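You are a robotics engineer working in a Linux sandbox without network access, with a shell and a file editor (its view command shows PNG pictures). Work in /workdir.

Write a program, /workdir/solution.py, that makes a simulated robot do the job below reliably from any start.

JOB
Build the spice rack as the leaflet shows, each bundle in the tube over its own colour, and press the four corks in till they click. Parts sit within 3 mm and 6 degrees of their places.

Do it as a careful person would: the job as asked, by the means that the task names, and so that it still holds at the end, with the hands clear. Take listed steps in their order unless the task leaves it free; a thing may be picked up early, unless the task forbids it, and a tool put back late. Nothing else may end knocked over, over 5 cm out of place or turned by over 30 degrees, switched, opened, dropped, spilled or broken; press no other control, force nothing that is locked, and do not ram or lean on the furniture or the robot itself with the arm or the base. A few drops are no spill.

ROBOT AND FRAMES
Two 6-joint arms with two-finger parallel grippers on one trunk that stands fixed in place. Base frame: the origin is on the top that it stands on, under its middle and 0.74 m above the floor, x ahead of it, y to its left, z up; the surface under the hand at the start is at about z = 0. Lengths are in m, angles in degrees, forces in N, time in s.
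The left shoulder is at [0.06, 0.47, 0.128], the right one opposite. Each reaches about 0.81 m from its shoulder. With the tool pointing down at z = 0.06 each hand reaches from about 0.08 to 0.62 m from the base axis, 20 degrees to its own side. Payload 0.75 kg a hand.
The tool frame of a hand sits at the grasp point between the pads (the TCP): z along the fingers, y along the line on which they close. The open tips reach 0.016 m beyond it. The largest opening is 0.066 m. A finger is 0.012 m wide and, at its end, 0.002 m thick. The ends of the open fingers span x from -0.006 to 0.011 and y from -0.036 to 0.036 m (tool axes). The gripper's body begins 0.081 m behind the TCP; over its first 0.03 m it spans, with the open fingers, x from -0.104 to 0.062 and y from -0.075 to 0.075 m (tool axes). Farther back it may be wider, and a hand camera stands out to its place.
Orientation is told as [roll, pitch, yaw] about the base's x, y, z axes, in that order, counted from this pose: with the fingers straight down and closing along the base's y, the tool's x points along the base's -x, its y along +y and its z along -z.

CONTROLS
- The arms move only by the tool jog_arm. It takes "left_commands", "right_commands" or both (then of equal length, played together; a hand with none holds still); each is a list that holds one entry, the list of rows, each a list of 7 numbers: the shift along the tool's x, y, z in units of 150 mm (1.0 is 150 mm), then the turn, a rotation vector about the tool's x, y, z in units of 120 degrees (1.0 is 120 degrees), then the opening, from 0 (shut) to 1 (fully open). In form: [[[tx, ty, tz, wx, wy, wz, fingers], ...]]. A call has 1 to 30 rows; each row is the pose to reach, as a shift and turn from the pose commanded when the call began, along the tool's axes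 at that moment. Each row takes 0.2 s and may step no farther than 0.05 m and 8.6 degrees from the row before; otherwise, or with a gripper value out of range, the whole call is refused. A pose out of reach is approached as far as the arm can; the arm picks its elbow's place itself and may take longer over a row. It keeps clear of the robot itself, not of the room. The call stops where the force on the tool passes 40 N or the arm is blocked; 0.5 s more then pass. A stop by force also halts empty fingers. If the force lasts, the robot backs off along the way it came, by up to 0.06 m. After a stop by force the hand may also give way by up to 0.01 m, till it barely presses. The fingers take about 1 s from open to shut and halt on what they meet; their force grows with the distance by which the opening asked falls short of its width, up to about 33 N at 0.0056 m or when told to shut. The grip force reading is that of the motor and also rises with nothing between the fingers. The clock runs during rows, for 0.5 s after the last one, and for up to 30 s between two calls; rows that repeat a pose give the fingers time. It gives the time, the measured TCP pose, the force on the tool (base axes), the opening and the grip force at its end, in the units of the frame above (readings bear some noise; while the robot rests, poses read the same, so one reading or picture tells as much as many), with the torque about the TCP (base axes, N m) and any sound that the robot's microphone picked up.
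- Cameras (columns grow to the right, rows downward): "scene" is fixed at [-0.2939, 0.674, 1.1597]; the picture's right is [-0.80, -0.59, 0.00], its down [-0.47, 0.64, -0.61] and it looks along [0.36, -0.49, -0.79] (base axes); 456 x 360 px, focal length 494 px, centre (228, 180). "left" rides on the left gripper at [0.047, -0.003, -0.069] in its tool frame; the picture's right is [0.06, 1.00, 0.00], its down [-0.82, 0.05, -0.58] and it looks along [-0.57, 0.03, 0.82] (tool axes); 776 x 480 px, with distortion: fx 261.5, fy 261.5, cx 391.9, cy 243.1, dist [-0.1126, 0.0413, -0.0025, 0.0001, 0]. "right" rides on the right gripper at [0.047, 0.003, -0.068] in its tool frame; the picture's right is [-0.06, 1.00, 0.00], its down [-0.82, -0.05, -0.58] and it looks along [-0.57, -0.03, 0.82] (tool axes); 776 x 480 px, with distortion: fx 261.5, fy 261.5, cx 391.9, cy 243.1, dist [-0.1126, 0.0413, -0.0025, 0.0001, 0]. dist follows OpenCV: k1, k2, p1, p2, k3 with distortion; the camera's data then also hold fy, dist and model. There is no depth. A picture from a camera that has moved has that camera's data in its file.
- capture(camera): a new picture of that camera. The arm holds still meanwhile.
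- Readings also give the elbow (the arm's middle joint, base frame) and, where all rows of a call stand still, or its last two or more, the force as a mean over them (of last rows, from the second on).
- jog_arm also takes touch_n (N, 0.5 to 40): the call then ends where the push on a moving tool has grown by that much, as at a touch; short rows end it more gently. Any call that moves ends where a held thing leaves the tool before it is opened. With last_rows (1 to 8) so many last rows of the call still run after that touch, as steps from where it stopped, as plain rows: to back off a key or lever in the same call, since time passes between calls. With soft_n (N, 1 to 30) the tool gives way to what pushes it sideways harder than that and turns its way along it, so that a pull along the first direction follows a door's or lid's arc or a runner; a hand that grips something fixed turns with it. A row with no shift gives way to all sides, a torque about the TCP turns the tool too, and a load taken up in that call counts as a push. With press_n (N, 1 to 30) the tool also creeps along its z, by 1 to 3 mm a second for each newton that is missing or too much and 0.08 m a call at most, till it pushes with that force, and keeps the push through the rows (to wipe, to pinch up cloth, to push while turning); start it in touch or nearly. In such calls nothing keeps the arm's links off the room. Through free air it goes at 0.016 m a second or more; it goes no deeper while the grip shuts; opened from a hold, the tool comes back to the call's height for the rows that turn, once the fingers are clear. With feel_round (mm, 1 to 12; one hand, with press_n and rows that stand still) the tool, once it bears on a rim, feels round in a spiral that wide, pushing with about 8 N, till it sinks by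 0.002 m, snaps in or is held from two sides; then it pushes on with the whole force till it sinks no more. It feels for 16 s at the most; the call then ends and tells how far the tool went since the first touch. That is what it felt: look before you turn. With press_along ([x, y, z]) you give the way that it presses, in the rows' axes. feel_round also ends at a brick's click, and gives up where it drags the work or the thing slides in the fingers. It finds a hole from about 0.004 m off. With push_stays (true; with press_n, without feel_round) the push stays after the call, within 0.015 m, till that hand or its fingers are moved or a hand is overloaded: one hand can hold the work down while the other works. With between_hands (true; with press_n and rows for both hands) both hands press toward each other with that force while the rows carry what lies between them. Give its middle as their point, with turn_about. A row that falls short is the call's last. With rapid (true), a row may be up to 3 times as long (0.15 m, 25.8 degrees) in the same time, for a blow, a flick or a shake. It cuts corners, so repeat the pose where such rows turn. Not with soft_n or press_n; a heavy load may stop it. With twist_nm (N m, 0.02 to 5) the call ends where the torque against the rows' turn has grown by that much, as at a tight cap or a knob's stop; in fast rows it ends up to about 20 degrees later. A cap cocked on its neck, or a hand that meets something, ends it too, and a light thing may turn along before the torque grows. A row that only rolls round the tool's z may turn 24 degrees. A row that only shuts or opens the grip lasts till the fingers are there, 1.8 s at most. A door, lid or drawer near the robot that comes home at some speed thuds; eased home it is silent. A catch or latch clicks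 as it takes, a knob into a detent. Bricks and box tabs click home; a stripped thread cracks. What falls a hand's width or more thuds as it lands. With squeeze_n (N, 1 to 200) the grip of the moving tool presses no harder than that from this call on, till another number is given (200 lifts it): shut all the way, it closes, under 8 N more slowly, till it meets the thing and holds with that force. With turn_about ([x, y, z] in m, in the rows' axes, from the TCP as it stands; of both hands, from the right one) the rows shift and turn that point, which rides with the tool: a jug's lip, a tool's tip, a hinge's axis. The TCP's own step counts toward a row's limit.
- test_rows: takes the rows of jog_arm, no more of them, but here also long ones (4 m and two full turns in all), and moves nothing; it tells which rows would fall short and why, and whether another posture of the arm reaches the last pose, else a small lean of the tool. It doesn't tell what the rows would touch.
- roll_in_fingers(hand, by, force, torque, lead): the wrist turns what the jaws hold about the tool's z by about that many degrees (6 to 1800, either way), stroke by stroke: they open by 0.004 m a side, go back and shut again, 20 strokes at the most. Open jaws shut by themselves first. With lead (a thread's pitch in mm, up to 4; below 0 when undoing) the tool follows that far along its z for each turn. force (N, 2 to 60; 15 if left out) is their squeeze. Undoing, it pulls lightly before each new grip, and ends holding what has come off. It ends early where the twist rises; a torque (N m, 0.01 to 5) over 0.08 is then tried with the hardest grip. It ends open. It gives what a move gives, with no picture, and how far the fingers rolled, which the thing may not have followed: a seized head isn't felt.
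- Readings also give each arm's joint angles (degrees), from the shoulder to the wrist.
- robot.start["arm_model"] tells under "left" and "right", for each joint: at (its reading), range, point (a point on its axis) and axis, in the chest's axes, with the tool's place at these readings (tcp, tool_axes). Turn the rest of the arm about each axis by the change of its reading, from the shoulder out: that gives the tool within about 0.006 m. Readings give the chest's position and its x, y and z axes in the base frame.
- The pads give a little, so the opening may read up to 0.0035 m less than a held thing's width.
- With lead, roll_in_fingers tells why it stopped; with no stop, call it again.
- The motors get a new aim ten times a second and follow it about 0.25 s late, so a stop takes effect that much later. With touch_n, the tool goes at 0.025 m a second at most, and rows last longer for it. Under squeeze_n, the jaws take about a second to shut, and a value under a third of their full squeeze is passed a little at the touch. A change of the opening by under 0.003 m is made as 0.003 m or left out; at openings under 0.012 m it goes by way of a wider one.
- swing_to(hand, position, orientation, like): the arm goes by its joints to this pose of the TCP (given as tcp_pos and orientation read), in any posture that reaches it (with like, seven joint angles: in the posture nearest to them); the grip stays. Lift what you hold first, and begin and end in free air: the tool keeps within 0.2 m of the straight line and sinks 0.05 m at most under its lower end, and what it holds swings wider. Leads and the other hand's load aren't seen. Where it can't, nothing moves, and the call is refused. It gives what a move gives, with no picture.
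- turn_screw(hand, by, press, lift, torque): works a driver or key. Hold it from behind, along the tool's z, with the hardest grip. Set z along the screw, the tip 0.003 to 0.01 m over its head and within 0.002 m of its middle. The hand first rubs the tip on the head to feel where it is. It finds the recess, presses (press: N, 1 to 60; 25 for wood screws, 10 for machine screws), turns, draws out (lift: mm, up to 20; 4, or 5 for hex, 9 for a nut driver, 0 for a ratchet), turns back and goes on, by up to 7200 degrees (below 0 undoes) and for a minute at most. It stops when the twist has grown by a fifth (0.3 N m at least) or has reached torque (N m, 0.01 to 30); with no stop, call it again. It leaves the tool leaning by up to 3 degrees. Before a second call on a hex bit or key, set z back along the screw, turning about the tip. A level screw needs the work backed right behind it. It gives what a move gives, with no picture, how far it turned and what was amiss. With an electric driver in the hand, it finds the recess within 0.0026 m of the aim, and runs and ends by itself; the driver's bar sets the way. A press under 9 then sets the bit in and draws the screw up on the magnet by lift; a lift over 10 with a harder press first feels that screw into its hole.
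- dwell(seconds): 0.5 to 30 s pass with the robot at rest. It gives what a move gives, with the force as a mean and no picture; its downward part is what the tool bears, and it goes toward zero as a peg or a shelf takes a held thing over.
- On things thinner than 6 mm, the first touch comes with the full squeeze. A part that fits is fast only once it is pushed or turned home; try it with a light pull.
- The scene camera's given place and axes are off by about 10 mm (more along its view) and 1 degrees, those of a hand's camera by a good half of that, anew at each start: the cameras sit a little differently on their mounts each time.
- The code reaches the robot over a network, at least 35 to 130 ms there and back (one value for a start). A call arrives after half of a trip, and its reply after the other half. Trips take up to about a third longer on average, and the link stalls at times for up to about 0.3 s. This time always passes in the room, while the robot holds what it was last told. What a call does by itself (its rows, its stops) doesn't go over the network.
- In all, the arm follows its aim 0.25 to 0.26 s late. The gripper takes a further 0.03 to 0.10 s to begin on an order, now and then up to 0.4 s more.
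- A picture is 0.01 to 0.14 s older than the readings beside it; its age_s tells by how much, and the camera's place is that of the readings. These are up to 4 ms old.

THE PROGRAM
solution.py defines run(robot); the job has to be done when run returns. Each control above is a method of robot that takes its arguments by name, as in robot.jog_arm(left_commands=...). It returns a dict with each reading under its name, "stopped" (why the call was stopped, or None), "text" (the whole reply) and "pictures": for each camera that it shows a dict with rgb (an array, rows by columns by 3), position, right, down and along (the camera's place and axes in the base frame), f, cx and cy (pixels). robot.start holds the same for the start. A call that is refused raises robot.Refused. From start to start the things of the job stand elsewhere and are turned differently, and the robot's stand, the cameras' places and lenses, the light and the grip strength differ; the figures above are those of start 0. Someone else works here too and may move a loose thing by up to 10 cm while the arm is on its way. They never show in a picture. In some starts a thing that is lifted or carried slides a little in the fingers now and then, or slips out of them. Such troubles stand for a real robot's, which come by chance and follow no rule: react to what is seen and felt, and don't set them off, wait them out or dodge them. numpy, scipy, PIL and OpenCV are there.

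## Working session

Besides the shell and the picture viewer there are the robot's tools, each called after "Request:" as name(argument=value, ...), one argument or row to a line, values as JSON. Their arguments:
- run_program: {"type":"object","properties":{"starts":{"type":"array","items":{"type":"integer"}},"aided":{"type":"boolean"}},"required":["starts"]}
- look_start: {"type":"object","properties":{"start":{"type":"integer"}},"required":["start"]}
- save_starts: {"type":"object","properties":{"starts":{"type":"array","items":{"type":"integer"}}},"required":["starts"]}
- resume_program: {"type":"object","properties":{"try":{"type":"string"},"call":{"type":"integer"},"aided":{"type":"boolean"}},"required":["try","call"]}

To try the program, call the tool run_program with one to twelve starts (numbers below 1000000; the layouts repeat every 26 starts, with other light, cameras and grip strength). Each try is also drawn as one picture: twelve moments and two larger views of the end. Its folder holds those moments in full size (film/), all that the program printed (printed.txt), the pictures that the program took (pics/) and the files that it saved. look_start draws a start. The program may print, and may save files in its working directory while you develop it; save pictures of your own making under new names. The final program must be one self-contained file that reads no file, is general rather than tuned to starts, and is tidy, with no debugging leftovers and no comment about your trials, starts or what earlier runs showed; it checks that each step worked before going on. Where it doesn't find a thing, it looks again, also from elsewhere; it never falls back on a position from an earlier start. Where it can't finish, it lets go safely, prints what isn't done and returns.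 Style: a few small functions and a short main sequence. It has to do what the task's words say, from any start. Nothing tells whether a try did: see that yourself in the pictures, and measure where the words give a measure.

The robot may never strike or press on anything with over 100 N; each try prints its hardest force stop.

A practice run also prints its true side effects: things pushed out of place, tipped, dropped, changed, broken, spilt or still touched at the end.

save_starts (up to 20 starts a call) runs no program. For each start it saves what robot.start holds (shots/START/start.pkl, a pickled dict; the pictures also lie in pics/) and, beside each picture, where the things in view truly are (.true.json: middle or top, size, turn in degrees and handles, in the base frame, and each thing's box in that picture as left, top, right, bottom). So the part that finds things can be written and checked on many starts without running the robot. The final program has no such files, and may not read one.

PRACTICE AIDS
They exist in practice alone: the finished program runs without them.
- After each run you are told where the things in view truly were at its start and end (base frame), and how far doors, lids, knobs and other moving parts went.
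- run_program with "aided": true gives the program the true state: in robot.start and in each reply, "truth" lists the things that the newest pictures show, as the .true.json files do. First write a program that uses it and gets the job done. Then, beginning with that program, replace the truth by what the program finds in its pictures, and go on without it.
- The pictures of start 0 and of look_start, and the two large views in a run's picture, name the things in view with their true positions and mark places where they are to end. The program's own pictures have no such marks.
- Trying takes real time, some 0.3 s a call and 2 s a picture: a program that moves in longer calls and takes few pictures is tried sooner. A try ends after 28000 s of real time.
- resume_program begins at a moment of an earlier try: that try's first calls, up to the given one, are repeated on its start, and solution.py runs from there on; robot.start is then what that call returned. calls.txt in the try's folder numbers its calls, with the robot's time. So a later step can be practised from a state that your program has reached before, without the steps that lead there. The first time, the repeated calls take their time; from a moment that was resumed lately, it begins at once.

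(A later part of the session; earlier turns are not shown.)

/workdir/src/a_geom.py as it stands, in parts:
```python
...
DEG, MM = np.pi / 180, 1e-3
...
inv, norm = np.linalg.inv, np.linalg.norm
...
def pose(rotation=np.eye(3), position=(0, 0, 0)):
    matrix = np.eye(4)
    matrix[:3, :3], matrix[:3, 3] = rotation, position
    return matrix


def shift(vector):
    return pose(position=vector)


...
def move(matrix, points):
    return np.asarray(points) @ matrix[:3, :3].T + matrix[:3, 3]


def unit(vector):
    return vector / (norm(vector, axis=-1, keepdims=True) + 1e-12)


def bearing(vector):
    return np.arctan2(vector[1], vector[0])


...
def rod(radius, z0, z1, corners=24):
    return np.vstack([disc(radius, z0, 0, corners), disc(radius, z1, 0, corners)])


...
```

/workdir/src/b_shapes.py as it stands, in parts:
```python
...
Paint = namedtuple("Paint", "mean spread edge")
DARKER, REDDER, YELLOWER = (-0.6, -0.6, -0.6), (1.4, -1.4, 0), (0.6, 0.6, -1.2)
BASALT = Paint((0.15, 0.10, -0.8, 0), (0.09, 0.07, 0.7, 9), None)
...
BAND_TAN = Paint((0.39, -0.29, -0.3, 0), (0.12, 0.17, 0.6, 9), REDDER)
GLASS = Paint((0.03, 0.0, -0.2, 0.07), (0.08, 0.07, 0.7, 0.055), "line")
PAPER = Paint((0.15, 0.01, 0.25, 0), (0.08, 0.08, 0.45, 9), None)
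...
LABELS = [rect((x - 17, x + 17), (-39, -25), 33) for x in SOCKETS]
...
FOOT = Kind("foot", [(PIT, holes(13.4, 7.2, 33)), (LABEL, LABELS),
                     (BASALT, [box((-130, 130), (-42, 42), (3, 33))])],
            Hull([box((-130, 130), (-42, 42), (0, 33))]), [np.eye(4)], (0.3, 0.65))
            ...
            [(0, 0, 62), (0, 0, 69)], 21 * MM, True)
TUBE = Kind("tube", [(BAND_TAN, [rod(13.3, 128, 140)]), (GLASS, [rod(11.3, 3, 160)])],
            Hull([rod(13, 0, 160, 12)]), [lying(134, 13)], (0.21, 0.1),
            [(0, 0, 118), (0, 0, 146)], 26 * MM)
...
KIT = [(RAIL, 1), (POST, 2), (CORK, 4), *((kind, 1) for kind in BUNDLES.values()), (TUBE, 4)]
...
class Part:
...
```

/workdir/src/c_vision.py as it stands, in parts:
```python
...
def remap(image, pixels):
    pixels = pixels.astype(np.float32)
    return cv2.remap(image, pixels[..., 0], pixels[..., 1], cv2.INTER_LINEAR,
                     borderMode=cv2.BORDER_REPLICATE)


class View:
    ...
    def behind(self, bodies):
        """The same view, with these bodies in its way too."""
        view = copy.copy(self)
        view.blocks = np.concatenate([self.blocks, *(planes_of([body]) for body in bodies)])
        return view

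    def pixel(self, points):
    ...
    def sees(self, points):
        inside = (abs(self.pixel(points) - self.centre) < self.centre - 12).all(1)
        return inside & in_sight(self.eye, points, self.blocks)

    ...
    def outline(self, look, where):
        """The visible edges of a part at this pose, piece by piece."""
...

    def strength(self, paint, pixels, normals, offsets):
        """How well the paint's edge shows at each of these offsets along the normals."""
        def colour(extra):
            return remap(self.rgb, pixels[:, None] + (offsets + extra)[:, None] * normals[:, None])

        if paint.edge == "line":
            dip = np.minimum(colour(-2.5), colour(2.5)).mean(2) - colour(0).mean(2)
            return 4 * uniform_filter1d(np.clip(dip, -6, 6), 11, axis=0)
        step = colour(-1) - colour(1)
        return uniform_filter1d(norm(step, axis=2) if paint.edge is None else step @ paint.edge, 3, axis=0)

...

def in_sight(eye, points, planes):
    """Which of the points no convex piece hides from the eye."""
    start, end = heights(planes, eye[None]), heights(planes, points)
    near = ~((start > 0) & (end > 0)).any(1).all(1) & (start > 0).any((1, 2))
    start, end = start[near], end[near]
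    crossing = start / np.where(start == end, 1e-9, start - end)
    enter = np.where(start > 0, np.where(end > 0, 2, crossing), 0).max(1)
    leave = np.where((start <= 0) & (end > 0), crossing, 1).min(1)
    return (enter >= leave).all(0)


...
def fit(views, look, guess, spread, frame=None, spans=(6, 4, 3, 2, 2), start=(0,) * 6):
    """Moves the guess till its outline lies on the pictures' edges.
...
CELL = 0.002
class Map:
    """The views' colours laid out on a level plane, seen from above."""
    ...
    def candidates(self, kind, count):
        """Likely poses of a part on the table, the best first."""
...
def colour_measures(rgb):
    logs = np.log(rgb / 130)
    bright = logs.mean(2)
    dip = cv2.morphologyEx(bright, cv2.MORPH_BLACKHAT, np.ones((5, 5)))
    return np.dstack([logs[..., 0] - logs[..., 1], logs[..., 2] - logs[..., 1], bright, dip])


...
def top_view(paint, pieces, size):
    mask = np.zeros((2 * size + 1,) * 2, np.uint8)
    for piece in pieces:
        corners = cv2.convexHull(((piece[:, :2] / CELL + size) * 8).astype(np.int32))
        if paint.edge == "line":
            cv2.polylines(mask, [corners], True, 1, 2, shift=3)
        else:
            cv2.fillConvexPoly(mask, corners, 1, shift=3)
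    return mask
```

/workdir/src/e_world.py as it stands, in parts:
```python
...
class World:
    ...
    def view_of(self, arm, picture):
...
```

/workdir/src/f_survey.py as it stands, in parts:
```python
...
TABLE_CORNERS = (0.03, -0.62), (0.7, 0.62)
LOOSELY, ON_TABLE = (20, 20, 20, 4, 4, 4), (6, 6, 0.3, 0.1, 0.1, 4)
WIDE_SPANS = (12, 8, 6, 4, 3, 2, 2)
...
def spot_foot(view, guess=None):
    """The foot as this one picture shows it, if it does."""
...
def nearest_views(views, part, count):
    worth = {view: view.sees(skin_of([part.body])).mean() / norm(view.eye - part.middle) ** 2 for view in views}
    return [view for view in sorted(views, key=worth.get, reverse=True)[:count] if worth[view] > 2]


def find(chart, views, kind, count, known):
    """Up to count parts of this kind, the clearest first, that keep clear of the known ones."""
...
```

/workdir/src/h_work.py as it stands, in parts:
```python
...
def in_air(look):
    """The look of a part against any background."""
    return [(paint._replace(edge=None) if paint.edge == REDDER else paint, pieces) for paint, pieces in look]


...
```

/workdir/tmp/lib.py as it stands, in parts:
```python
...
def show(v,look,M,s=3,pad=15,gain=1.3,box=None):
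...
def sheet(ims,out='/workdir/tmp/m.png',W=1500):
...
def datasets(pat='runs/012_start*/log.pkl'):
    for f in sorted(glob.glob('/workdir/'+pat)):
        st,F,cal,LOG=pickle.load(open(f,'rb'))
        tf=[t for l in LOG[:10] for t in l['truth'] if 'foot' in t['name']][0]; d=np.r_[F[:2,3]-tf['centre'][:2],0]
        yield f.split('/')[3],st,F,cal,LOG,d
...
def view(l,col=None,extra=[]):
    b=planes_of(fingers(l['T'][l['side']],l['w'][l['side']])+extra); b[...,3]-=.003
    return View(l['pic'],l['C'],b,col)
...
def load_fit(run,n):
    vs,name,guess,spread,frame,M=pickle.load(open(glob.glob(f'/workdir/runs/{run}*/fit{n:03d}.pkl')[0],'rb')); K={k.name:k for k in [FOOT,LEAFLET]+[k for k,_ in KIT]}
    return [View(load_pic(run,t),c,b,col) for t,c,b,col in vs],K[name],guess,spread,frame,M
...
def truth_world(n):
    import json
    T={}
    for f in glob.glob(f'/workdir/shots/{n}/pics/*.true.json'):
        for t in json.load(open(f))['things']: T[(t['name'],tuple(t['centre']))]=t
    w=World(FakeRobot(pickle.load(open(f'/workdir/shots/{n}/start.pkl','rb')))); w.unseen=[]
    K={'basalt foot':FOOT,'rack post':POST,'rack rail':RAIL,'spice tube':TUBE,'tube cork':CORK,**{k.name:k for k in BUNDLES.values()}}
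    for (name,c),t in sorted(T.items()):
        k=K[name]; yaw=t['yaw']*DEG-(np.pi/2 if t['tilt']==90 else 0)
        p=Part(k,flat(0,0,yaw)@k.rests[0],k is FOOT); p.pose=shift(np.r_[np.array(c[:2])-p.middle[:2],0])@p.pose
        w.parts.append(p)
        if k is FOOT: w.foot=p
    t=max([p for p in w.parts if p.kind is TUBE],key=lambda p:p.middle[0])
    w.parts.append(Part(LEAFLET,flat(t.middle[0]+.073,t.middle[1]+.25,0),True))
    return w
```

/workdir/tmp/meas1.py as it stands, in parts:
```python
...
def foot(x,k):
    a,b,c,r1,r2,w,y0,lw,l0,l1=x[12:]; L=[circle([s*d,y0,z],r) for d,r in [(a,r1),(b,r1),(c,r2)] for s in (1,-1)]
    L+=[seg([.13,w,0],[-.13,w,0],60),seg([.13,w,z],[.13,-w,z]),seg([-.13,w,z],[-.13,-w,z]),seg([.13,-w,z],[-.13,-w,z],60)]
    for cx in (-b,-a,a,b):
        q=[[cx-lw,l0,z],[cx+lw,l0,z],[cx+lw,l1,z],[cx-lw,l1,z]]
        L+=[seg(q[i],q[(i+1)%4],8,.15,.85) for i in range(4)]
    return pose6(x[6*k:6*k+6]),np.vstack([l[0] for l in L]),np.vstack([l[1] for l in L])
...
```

View /workdir/tmp/m.png

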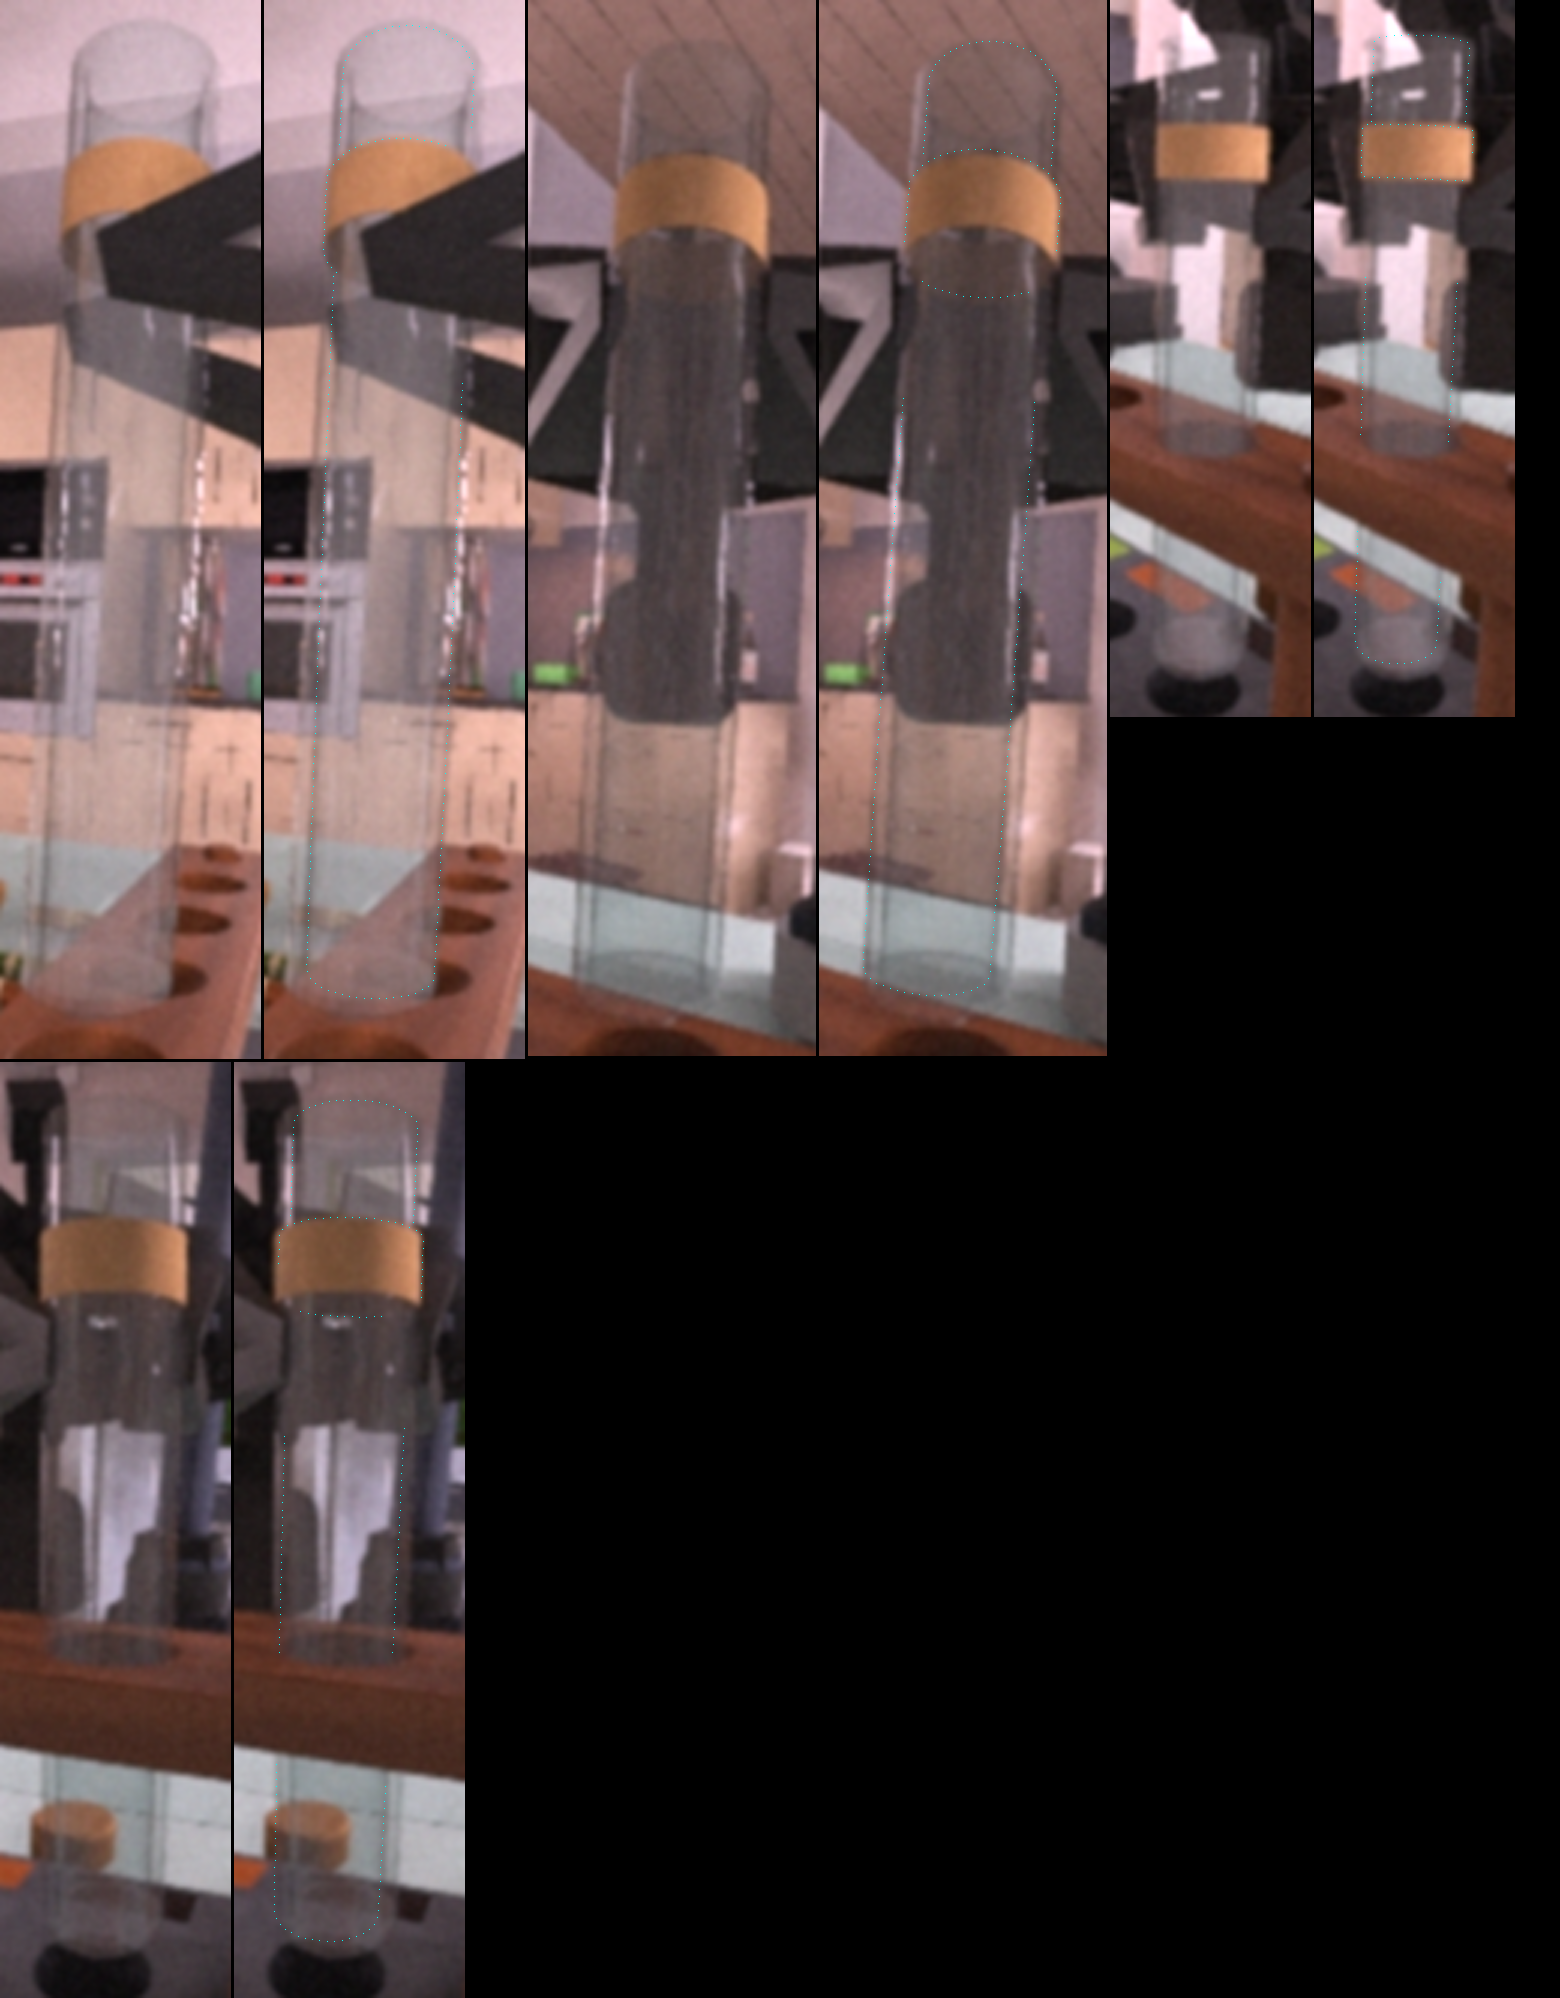

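```bash
cd /workdir/tmp; cat > a.py <<'E'
from lib import *
ims=[]
def strip(v,M):
    zs=np.arange(160,-6,-.5); rs=np.arange(-20,20.01,.25)
    ax=move(M,np.outer(zs,Z)*MM); side=unit(np.cross(M[:3,2],ax-v.eye))
    P=ax[:,None]+side[:,None]*rs[None,:,None]*MM
    return remap(v.rgb,v.pixel(P))
for run,n in (('032',1),('029',14),('032',4),('032',16)):
    vs,k,g,sp,fr,M=load_fit(run,n)
    for v in vs:
        S=strip(v,M); g=S.mean(2); d=cv2.blur(cv2.Sobel(g,-1,1,0,ksize=3),(1,21))
        im=np.vstack([np.clip(S*1.4,0,255),np.repeat(np.clip(128+d*14,0,255)[...,None],3,2)]).astype(np.uint8)
        for r in(-13,13): im[::8,int(80+r*4)]=(255,255,0)
        ims.append(cv2.resize(im,None,fx=1.5,fy=1.2))
sheet(ims,W=1480)
E
python a.py
```

```text
(no output)
```

View /workdir/tmp/m.png

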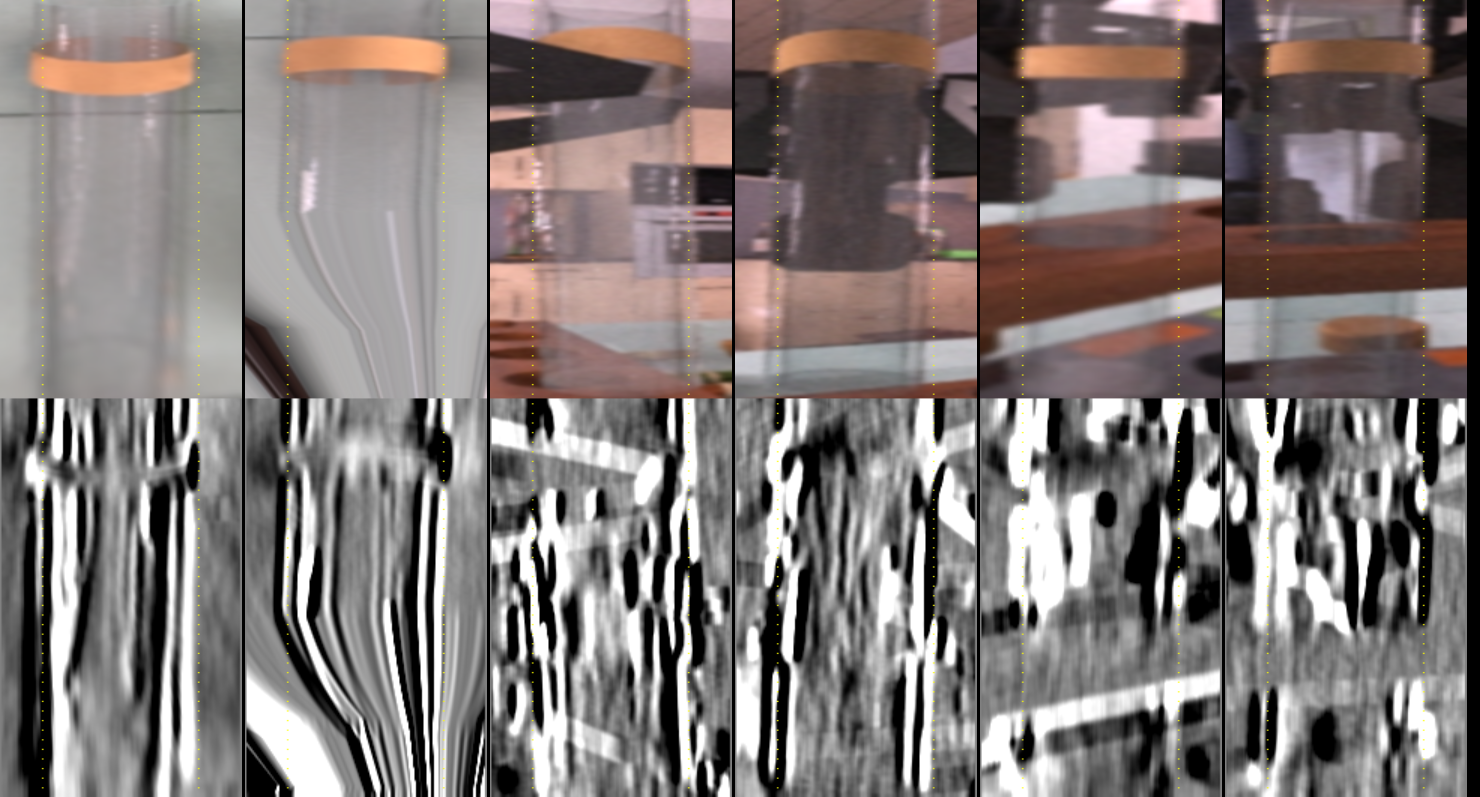

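```bash
cd /workdir; python - <<'E'
s=open('src/c_vision.py').read()
a=s.index('    def strength('); b=s.index('def in_sight(')
s=s[:a]+'''    def strength(self, paint, pixels, normals, offsets, scale):
        """How well the paint's edge shows at these offsets along the normals. scale: pixels per mm."""
        def colour(extra):
            return remap(self.rgb, pixels[:, None] + (offsets + extra)[..., None] * normals[:, None])

        step = colour(-1) - colour(1)
        if paint.edge == HAZY:
            beside, outer, inner, within = (colour(mm * scale).mean(2) for mm in (1.2, -0.7, -3.3, -5.2))
            lines = np.minimum(beside, within) - (outer + inner) / 2
            haze = (step * np.clip((115 - colour(1.5)) / 60, -1, 1)).mean(2)
            return uniform_filter1d(3 * np.clip(lines, -3, 6) + 2 * np.clip(haze, -3, 8), 11, axis=0)
        return uniform_filter1d(norm(step, axis=2) if paint.edge is None else step @ paint.edge, 3, axis=0)

    def edges(self, look, where, span):
        """Rows of: outline point, its pixel shift per metre, offset to the edge found, weight."""
        rows, offsets = [np.zeros((0, 8))], np.arange(-span, span + 0.1, 0.5)
        for paint, points, pixels, normals in self.outline(look, where):
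            nudged = self.pixel(points[:, None] + 1e-5 * np.eye(3)) - pixels[:, None]
            slope = (nudged * normals[:, None]).sum(2) / 1e-5
            strength = self.strength(paint, pixels, normals, offsets, norm(slope, axis=1)[:, None] * MM)
            best = (strength * np.exp(-0.5 * (offsets / span) ** 2)).argmax(1).clip(1, len(offsets) - 2)
            a, b, c = (strength[np.arange(len(best)), best + i] for i in (-1, 0, 1))
            offset = offsets[best] + 0.25 * np.clip((a - c) / np.minimum(a - 2 * b + c, -1e-6), -2, 2)
            rows.append(np.c_[points, slope, offset, np.clip(b / 12 - 0.3, 0, 1)])
        return np.vstack(rows)


'''+s[b:]
s=s.replace('''        if paint.edge == "line":
            cv2.polylines(mask, [corners], True, 1, 2, shift=3)''','''        if paint.edge == HAZY:
            cv2.polylines(mask, [corners], True, 1, 2, shift=3)''')
s=s.replace('''        corners = cv2.convexHull(((piece[:, :2] / CELL + size) * 8).astype(np.int32))
''','''        corners = cv2.convexHull(((piece[:, :2] / CELL + size) * 8).astype(np.int32))
''')
open('src/c_vision.py','w').write(s)
s=open('src/b_shapes.py').read()
s=s.replace('DARKER, REDDER, YELLOWER = (-0.6, -0.6, -0.6), (1.4, -1.4, 0), (0.6, 0.6, -1.2)','DARKER, REDDER, YELLOWER, HAZY = (-0.6, -0.6, -0.6), (1.4, -1.4, 0), (0.6, 0.6, -1.2), "hazy"').replace('0.055), "line")','0.055), HAZY)')
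s=s.replace('rod(11.3, 3, 160)','rod(13, 2, 160)')
open('src/b_shapes.py','w').write(s)
E
cd tmp; cat > a.py <<'E'
from lib import *
rng=np.random.default_rng(0)
for run,n in (('032',1),('029',14),('032',4),('032',16),('032',28),('032',39)):
    vs,k,g,sp,fr,M=load_fit(run,n); out=[]
    look=k.look if n in(1,14) else in_air(k.look)
    for i in range(6):
        st=rng.normal(size=6)*np.array(sp)*np.repeat([MM,DEG],3)*.5*(i>0)
        f=fit(vs,look,g,sp,fr,WIDE_SPANS[1:] if n not in(1,14) else (6,4,3,2,2),st)
        out.append(np.r_[f.score*10,(f.pose-M)[:3,3]*1000,(move(f.pose,Z*.134)-move(M,Z*.134))[:2]*1000])
    print(run,n,M[:3,3]*1000); print(np.array(out).round(1))
E
python a.py; sed -n 1,40p w1.py
```

```text
032 1 [ 318.87 -277.71   12.94]
[[ 5.9  0.2 -1.6  0.1  0.2 -1.5]
 [ 6.   0.2 -1.6  0.1  0.2 -1.5]
 [ 6.   0.2 -1.6  0.1  0.2 -1.5]
 [ 6.   0.2 -1.6  0.1  0.2 -1.5]
 [ 6.   0.2 -1.6  0.1  0.2 -1.5]
 [ 6.   0.2 -1.6  0.1  0.2 -1.5]]
029 14 [ 139.45 -278.32   12.92]
[[ 5.9  0.  -3.5  0.1  0.  -0.2]
 [ 5.9 -0.  -3.5  0.1  0.  -0.2]
 [ 5.9  0.  -3.4  0.1  0.  -0.2]
 [ 5.8  0.  -3.5  0.1  0.  -0.2]
 [ 5.9  0.  -3.4  0.1  0.  -0.2]
 [ 5.9 -0.  -3.4  0.1 -0.  -0.2]]
032 4 [298.39  40.62 120.32]
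[[ 4.5  0.8  2.8 -0.3  0.1  0. ]
 [ 4.5  0.8  2.8 -0.3  0.1  0. ]
 [ 4.5  0.8  2.8 -0.3  0.1  0. ]
 [ 4.5  0.7  2.8 -0.3  0.1  0. ]
 [ 4.5  0.8  2.8 -0.3  0.1  0. ]
 [ 4.5  0.8  2.8 -0.3  0.1  0. ]]
032 16 [301.34  44.62  45.95]
[[ 3.5 -0.1  2.1  0.1 -0.4 -0.5]
 [ 3.5 -0.1  2.1  0.1 -0.4 -0.5]
 [ 3.5 -0.1  2.1  0.1 -0.4 -0.5]
 [ 3.5 -0.1  2.1  0.1 -0.4 -0.5]
 [ 3.6 -0.2  2.1  0.1 -0.4 -0.5]
 [ 3.5 -0.1  2.1  0.1 -0.4 -0.5]]
032 28 [302.94  42.37  13.27]
[[ 4.1 -3.9  2.5  0.4  0.7  0.2]
 [ 3.8 -7.7 -2.4  0.9  0.3 -0.3]
 [ 3.3  5.7  4.6 -0.3  0.3  0.1]
 [ 4.1 -4.1  2.5  0.4  0.8  0.2]
 [ 3.2  5.7  4.6 -0.3  0.3  0.1]
 [ 3.8 -7.8 -2.4  0.9  0.2 -0.3]]
032 39 [301.57  42.27  13.38]
[[ 4.7 -1.3  2.8 -0.   0.5  0. ]
 [ 4.7 -1.2  2.8 -0.   0.5  0.1]
 [ 4.7 -1.2  2.8 -0.   0.6  0.1]
 [ 4.7 -1.2  2.8 -0.   0.6  0.1]
 [ 4.6 -1.2  2.7 -0.   0.5  0.1]
 [ 4.7 -1.2  2.8 -0.   0.6  0.1]]
from lib import *
w=load_world('018',92); arm=w.arms[0]
o=pickle.load(open('../runs/021_start5/w.pkl','rb'))
tool=pose(leaning(bearing([4.9,-8.3]),75*DEG),(.298-.004,.086+.007,.17))
q=min(arm.postures(tool),key=lambda q:abs(q[3])); print(q/DEG)
for k,R in o.items():
    T=[arm.forward(q+r/10*DEG) for r in R]
    P=np.array([(t-tool)[:3,3]*1000 for t in T]); A=np.array([rotvec(t@inv(tool))/DEG for t in T]); 
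    print(k,'pos sd',P.std(0),'diff sd',np.diff(P,axis=0).std(0),'rot sd',A.std(0),np.diff(A,axis=0).std(0))
```

```bash
cd /workdir/tmp; ls -t *.py | head -30 | tr '\n' ' '; grep -l "candidates\|find(" *.py; cat u.py | head -50
```

```text
a.py seq2.py seq.py lib.py p1.py b1.py w1.py fits.py b.py data.py dims.py fr4.py fr3.py fr2.py cal4.py cal3.py cal2.py cal.py fr.py meas1.py u.py mont.py lay.py b.py
import numpy as np, cv2, json, pickle
from scipy.spatial.transform import Rotation as Rot
from scipy.optimize import least_squares
from PIL import Image
np.set_printoptions(precision=4,suppress=True,linewidth=170)
R0=np.diag([-1.,1,-1])
def Rof(o): return Rot.from_euler('xyz',o,degrees=True).as_matrix()@R0
def T(R,p):
    M=np.eye(4); M[:3,:3]=R; M[:3,3]=p; return M
def camT(p):
    R=np.c_[p['right'],p['down'],p['along']]; u,s,v=np.linalg.svd(R); return T(u@v,p['position'])
def toolT(r,h): return T(Rof(r[h+'_orientation']),r[h+'_tcp_pos'])
def K(p): return np.array([[p['f'],0,p['cx']],[0,p.get('fy',p['f']),p['cy']],[0,0,1.]])
def load(f):
    p=json.load(open(f+'.json')); p['rgb']=np.array(Image.open(f+'.png').convert('RGB')); return p
def proj(p,C,X):
    X=(np.asarray(X,float).reshape(-1,3)-C[:3,3])@C[:3,:3]
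    return cv2.projectPoints(X,np.zeros(3),np.zeros(3),K(p),np.array(p.get('dist',np.zeros(5)),float))[0][:,0]
def zoom(rgb,box,s,out,gain=1.0,step=10):
    x0,y0,x1,y1=box
    im=cv2.resize(np.clip(rgb[y0:y1,x0:x1]*gain,0,255).astype(np.uint8),None,fx=s,fy=s,interpolation=cv2.INTER_CUBIC)
    for x in range((x0//step+1)*step,x1,step):
        cv2.line(im,(int((x-x0+.5)*s),0),(int((x-x0+.5)*s),8),(255,255,0),1)
        if x%(step*2)==0: cv2.putText(im,str(x),(int((x-x0+.5)*s)-10,20),0,.35,(255,255,0))
    for y in range((y0//step+1)*step,y1,step):
        cv2.line(im,(0,int((y-y0+.5)*s)),(8,int((y-y0+.5)*s)),(255,255,0),1)
        if y%(step*2)==0: cv2.putText(im,str(y),(10,int((y-y0+.5)*s)+4),0,.35,(255,255,0))
    if out: Image.fromarray(im).save(out)
    return im
from scipy.ndimage import map_coordinates
def circle(c,r,n=40,ax=2):
    a=np.arange(n)*2*np.pi/n; P=np.zeros((n,3)); i,j=[k for k in range(3) if k!=ax]
    P[:,i]=r*np.cos(a); P[:,j]=r*np.sin(a); Tn=np.zeros((n,3)); Tn[:,i]=-np.sin(a); Tn[:,j]=np.cos(a)
    return P+c,Tn
def seg(a,b,n=20,t0=.05,t1=.95):
    a,b=np.array(a,float),np.array(b,float); t=np.linspace(t0,t1,n)[:,None]
    return a+t*(b-a),np.tile((b-a)/np.linalg.norm(b-a),(n,1))
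def pose6(x): return T(Rot.from_rotvec(x[:3]).as_matrix(),x[3:6])
def find_edges(img,uv,nn,rng):
    s=np.arange(-rng,rng+.01,.25)
    Q=uv[:,None]+s[None,:,None]*nn[:,None]
    V=np.stack([map_coordinates(img[...,c],[Q[...,1],Q[...,0]],order=3,mode='nearest') for c in range(3)],-1)
    g=np.linalg.norm(V[:,4:]-V[:,:-4],axis=2); ss=s[2:-2]
    k=np.clip(g.argmax(1),1,len(ss)-2); i=np.arange(len(k))
    a,b,c=g[i,k-1],g[i,k],g[i,k+1]
    return ss[k]+.25*np.clip((a-c)/(2*(a-2*b+c)-1e-9),-1,1), b
def gfit(pics,model,x0,rngs=(6,4,3,2,2),prior=None,thr=5):
    """model(x,k)->(C,P,Tn)"""
    x=np.array(x0,float)
    ims=[cv2.GaussianBlur(p['rgb'].astype(np.float32),(0,0),.6) for p in pics]
```

```bash
cd /workdir/tmp; cat b.py; ls ../runs/01[2456]_start*/log.pkl
```

```text
from lib import *
def go(V):
    chart=Map(V,.012,*TABLE_CORNERS)
    for m,g in chart.candidates(LEAFLET_EDGE,4):
        f=fit(V,LEAFLET.look,g,(15,15,1,.1,2,3),spans=WIDE_SPANS); print('  ',round(m,2),g[:2,3],round(g[0,0],2),f.pose[:2,3],round(f.score,2),end=';')
    print()
w=load_world('017_start5')
import os; tags=sorted(f[:-4] for f in os.listdir('/workdir/runs/017_start5/pics') if f.endswith('png') and 93<int(f[:3])<=117)
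w.unseen=[1]
go([pic_view(w,'017_start5',t).behind([w.foot.body]) for t in tags])
for name,st,F,cal,LOG,d in datasets(): go([view(l).behind([(FOOT.hull,F)]) for l in LOG if l['tag']=='survey'])
../runs/012_start14/log.pkl
../runs/012_start17/log.pkl
../runs/012_start21/log.pkl
../runs/012_start3/log.pkl
../runs/012_start5/log.pkl
../runs/012_start8/log.pkl
../runs/015_start14/log.pkl
../runs/016_start17/log.pkl
../runs/016_start21/log.pkl
```

```bash
cd /workdir; python - <<'E'
s=open('src/c_vision.py').read()
s=s.replace('''        corners = cv2.convexHull(((piece[:, :2] / CELL + size) * 8).astype(np.int32))
        if paint.edge == HAZY:
            cv2.polylines(mask, [corners], True, 1, 2, shift=3)
        else:
            cv2.fillConvexPoly(mask, corners, 1, shift=3)
    return mask''','''        cv2.fillConvexPoly(mask, cv2.convexHull(((piece[:, :2] / CELL + size) * 8).astype(np.int32)), 1, shift=3)
    return mask & ~cv2.erode(mask, np.ones((3, 3)), iterations=2) if paint.edge == HAZY else mask''')
open('src/c_vision.py','w').write(s)
E
cd tmp; cat > sv.py <<'E'
from lib import *
NAME={'post':'rack post','rail':'rack rail','tube':'spice tube','cork':'tube cork'}
kinds=[k for k,_ in KIT if k.name in sys.argv[1:] or len(sys.argv)==1]
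for name,st,F,cal,LOG,d in datasets():
    V=[view(l).behind([(FOOT.hull,F)]) for l in LOG if l['tag']=='survey']
    T={(t['name'],tuple(t['centre'])) for l in LOG if l['tag']=='survey' for t in l['truth']}
    chart=Map(V,.012,*TABLE_CORNERS); s=name[4:]+' '
    for kind,count in KIT:
        if kind in kinds:
            s+='\n  '+kind.name[:4]+' '
            for m,g in chart.candidates(kind,count+2):
                p=Part(kind,g); near=nearest_views(V,p,2)
                if not near: continue
                f=fit(near,kind.look,g,ON_TABLE,shift(p.middle)); p.pose=f.pose
                e=min([(p.middle-d-c)[:2]*1000 for n,c in T if n==NAME.get(kind.name,kind.name)],key=norm)
                s+=f"[{m:.2f} {f.score:.2f} "+(f"{e[0]:.0f},{e[1]:.0f}] " if norm(e)<15 else 'X] ')
        find(chart,V,kind,count,[Part(FOOT,F)])
    print(s.replace('\n',' ') if len(kinds)==1 else s)
E
python sv.py tube
```

```text
start14    tube [0.33 0.27 -2,-3] [0.32 0.21 -4,0] [0.28 0.15 -3,-5] [0.24 0.47 -4,-4] 
start17    tube [0.36 0.32 -2,-2] [0.36 0.23 -1,-1] [0.35 0.36 -1,-1] [0.27 0.29 7,-2] 
start21    tube [0.39 0.40 2,0] [0.34 0.39 5,1] [0.31 0.03 2,-0] [0.26 0.41 3,-0] 
start3    tube [0.38 0.71 1,-1] [0.37 0.58 -0,-0] [0.33 0.78 1,-1] [0.32 0.61 0,-1] 
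start5    tube [0.39 0.51 0,-1] [0.34 0.43 1,-0] [0.32 0.54 1,-0] [0.31 0.54 -1,-1] 
start8    tube [0.42 0.65 -2,1] [0.40 0.72 -3,0] [0.33 0.71 -3,1] [0.30 0.51 -4,-2] [0.17 0.39 X] 
```

```bash
cd /workdir/tmp; cat > a.py <<'E'
from lib import *
ims=[]
for name,st,F,cal,LOG,d in datasets('runs/012_start[12]*/log.pkl'):
    if name[-2:]=='17': continue
    V=[view(l).behind([(FOOT.hull,F)]) for l in LOG if l['tag']=='survey']
    chart=Map(V,.012,*TABLE_CORNERS); kind=TUBE
    for m,g in chart.candidates(kind,4):
        p=Part(kind,g); near=nearest_views(V,p,2)
        f=fit(near,kind.look,g,ON_TABLE,shift(p.middle))
        if f.score<.2:
            print(name,p.middle,f.score,(f.pose-g)[:3,3]*1000); ims+=[show(v,kind.look,f.pose,3) for v in near]
sheet(ims,W=900)
E
python a.py
```

```text
012_start14 [ 0.46 -0.18  0.01] 0.14955463927293608 [ 0.86 -0.56 -0.01]
012_start21 [0.26 0.03 0.01] 0.03487914170537676 [-0.   -1.25  0.  ]
```

View /workdir/tmp/m.png

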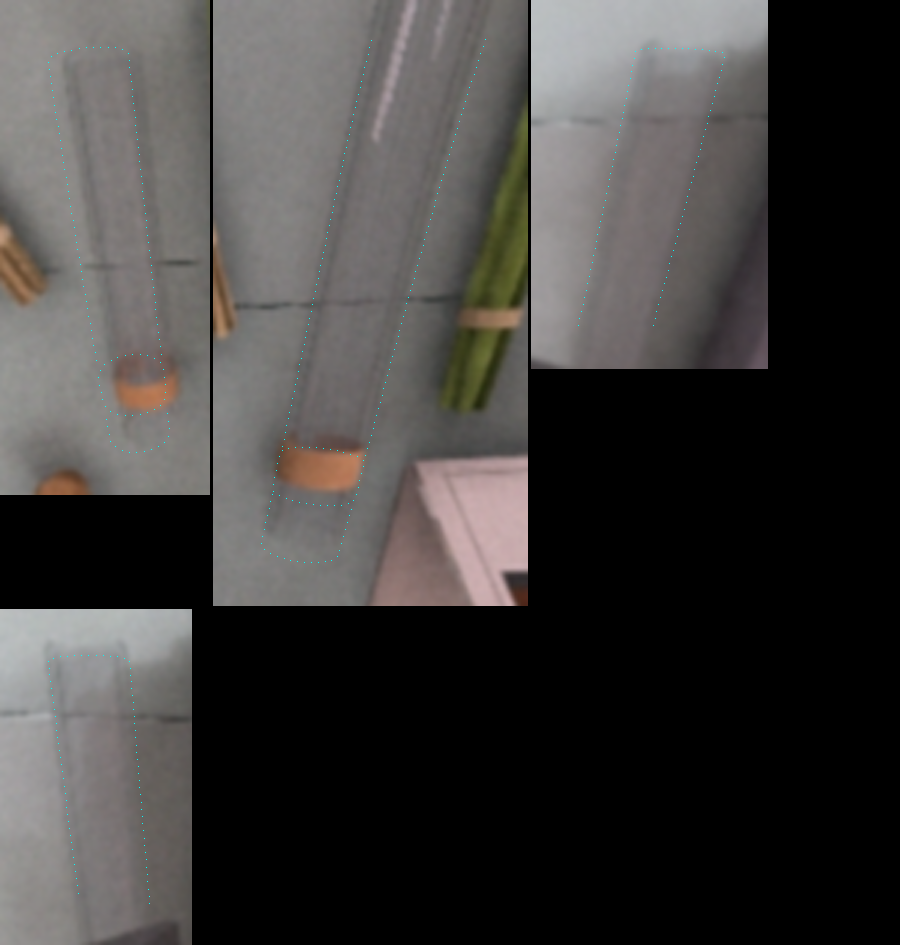

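```bash
cd /workdir; sed -i 's/3 \* np.clip(lines, -3, 6) + 2 \* np.clip(haze, -3, 8)/4.5 * np.clip(lines, -3, 6) + 3 * np.clip(haze, -3, 8)/' src/c_vision.py; cd tmp; python sv.py tube; cat > a.py <<'E'
from lib import *
def labels(V,F):
    out=[]
    for lab in LABELS:
        pts=move(F,(lab+3*lab.mean(0))/4)
        cols=[remap(colour_measures(v.rgb),v.pixel(pts)[None])[0] for v in V if v.sees(pts).all()]
        out.append(np.median(np.vstack(cols),0)[:3] if cols else np.zeros(3))
    return np.array(out)
for name,st,F,cal,LOG,d in datasets():
    V=[view(l) for l in LOG[:18]]
    print(name,labels(V,F).round(2).tolist())
for n in range(26):
    w=truth_world(n); V=[]
    for arm in w.arms:
        v=w.view_of(arm,w.robot.start['pictures'][arm.side])
        try: f=spot_foot(v,w.foot.pose)
        except Exception as e: f=None
        if f: V.append((f.score,v,f.pose))
    if V:
        _,v,F=max(V,key=lambda t:t[0]); print(n,'%.2f'%_,np.cos(bearing(F[:,0])-bearing(w.foot.pose[:,0])).round(),' '.join('%.2f,%.2f,%.1f'%tuple(c) for c in labels([v],F)))
E
python a.py 2>&1 | sed 's/[0-9]\{8,\}//g' | cut -c1-200
```

```text
start14    tube [0.33 0.31 -2,-3] [0.32 0.25 -4,-1] [0.28 0.21 -3,-5] [0.24 0.53 -4,-4] 
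start17    tube [0.36 0.46 -2,-2] [0.36 0.34 -1,-1] [0.35 0.41 -1,-2] [0.27 0.36 6,-2] 
start21    tube [0.39 0.48 2,0] [0.34 0.55 5,1] [0.31 0.07 1,-0] [0.26 0.49 3,-0] 
start3    tube [0.38 0.78 1,-1] [0.37 0.71 -0,-0] [0.33 0.77 5,-2] [0.32 0.72 0,-1] 
start5    tube [0.39 0.60 -0,-1] [0.34 0.57 1,-0] [0.32 0.61 0,-1] [0.31 0.59 -1,-1] 
start8    tube [0.42 0.71 -2,2] [0.40 0.79 -3,0] [0.33 0.76 -3,1] [0.30 0.53 -4,-2] [0.17 0.46 X] 
012_start14 [[0., 0., -1.], [0., -0., -0.], [-0., -0., -0.], [0., -0., -0.]]
012_start17 [[0., 0., -1.], [0., -0., -0.], [-0., -0., -0.], [0., -0., -0.]]
012_start21 [[0., 0.0, -1.], [0., -0., -0.], [-0., -0., -0.], [0., -0., -0.]]
012_start3 [[0., -0., -1.], [0., -0., -0.], [-0., -0., -0.], [0., -0., -0.]]
012_start5 [[0., -0., -1.], [0., -0., -0.], [-0., -0., -0.], [0., -0., 0.]]
012_start8 [[0., 0., -1.], [0.75, -0., -0.], [-0., -0., -0.], [0., -0., -0.]]
0 0.96 1.0 0.35,-0.00,-1.4 0.76,-0.61,-0.7 -0.07,-0.83,-0.4 0.28,-0.33,-0.1
1 0.95 1.0 0.35,-0.02,-1.4 0.77,-0.55,-0.7 -0.07,-0.78,-0.3 0.26,-0.29,0.0
2 1.00 1.0 0.00,0.00,0.0 0.77,-0.59,-0.7 -0.06,-0.84,-0.5 0.31,-0.34,-0.1
3 0.91 1.0 0.35,0.00,-1.5 0.77,-0.65,-0.8 -0.06,-0.89,-0.5 0.00,0.00,0.0
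4 1.00 1.0 0.35,0.04,-1.3 0.76,-0.59,-0.5 -0.08,-0.87,-0.3 0.00,0.00,0.0
5 0.91 1.0 0.47,-0.07,-1.7 0.79,-0.69,-0.7 -0.08,-0.87,-0.3 0.26,-0.33,0.1
6 0.98 1.0 0.40,-0.07,-1.6 0.79,-0.69,-0.8 -0.08,-0.87,-0.4 0.00,0.00,0.0
7 1.00 1.0 0.41,-0.10,-1.5 0.79,-0.73,-0.7 -0.08,-0.87,-0.4 0.00,0.00,0.0
8 0.98 1.0 0.00,0.00,0.0 0.74,-0.54,-0.5 -0.09,-0.81,-0.3 0.26,-0.33,0.0
9 0.91 1.0 0.38,-0.07,-1.6 0.76,-0.55,-0.7 -0.08,-0.81,-0.4 0.26,-0.31,0.0
10 0.97 1.0 0.36,0.01,-1.5 0.76,-0.59,-0.7 -0.08,-0.85,-0.5 0.27,-0.35,-0.2
11 0.89 1.0 0.37,-0.01,-1.5 0.80,-0.64,-0.8 -0.06,-0.86,-0.6 0.30,-0.34,-0.2
12 0.92 1.0 0.33,0.02,-1.2 0.75,-0.54,-0.5 -0.09,-0.82,-0.3 0.26,-0.32,0.1
13 0.93 1.0 0.42,-0.04,-1.5 0.75,-0.56,-0.6 -0.10,-0.83,-0.3 0.27,-0.31,0.1
14 1.00 1.0 0.00,0.00,0.0 0.76,-0.59,-0.6 -0.08,-0.82,-0.4 0.29,-0.31,0.0
15 1.00 1.0 0.00,0.00,0.0 0.77,-0.60,-0.6 -0.08,-0.86,-0.3 0.28,-0.32,0.0
16 0.97 1.0 0.34,0.02,-1.3 0.76,-0.55,-0.6 -0.06,-0.83,-0.4 0.27,-0.32,0.0
17 0.99 1.0 0.00,0.00,0.0 0.76,-0.55,-0.8 -0.06,-0.80,-0.5 0.29,-0.32,-0.1
18 1.00 1.0 0.00,0.00,0.0 0.78,-0.68,-0.7 -0.07,-0.91,-0.5 0.29,-0.33,-0.1
19 0.93 1.0 0.33,0.01,-1.4 0.77,-0.56,-0.7 -0.06,-0.82,-0.5 0.30,-0.33,-0.1
20 0.98 1.0 0.00,0.00,0.0 0.00,0.00,0.0 -0.08,-0.83,-0.5 0.28,-0.33,-0.1
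21 0.85 1.0 0.38,-0.00,-1.5 0.79,-0.61,-0.7 -0.08,-0.84,-0.4 0.00,0.00,0.0
22 0.99 1.0 0.00,0.00,0.0 0.00,0.00,0.0 0.00,0.00,0.0 0.27,-0.33,0.0
23 0.98 1.0 0.00,0.00,0.0 0.00,0.00,0.0 -0.08,-0.81,-0.4 0.28,-0.31,0.0
24 0.94 1.0 0.35,0.02,-1.4 0.74,-0.55,-0.6 -0.09,-0.80,-0.3 0.28,-0.32,-0.1
25 0.92 1.0 0.34,0.02,-1.3 0.76,-0.56,-0.6 -0.09,-0.82,-0.4 0.28,-0.32,-0.0
```

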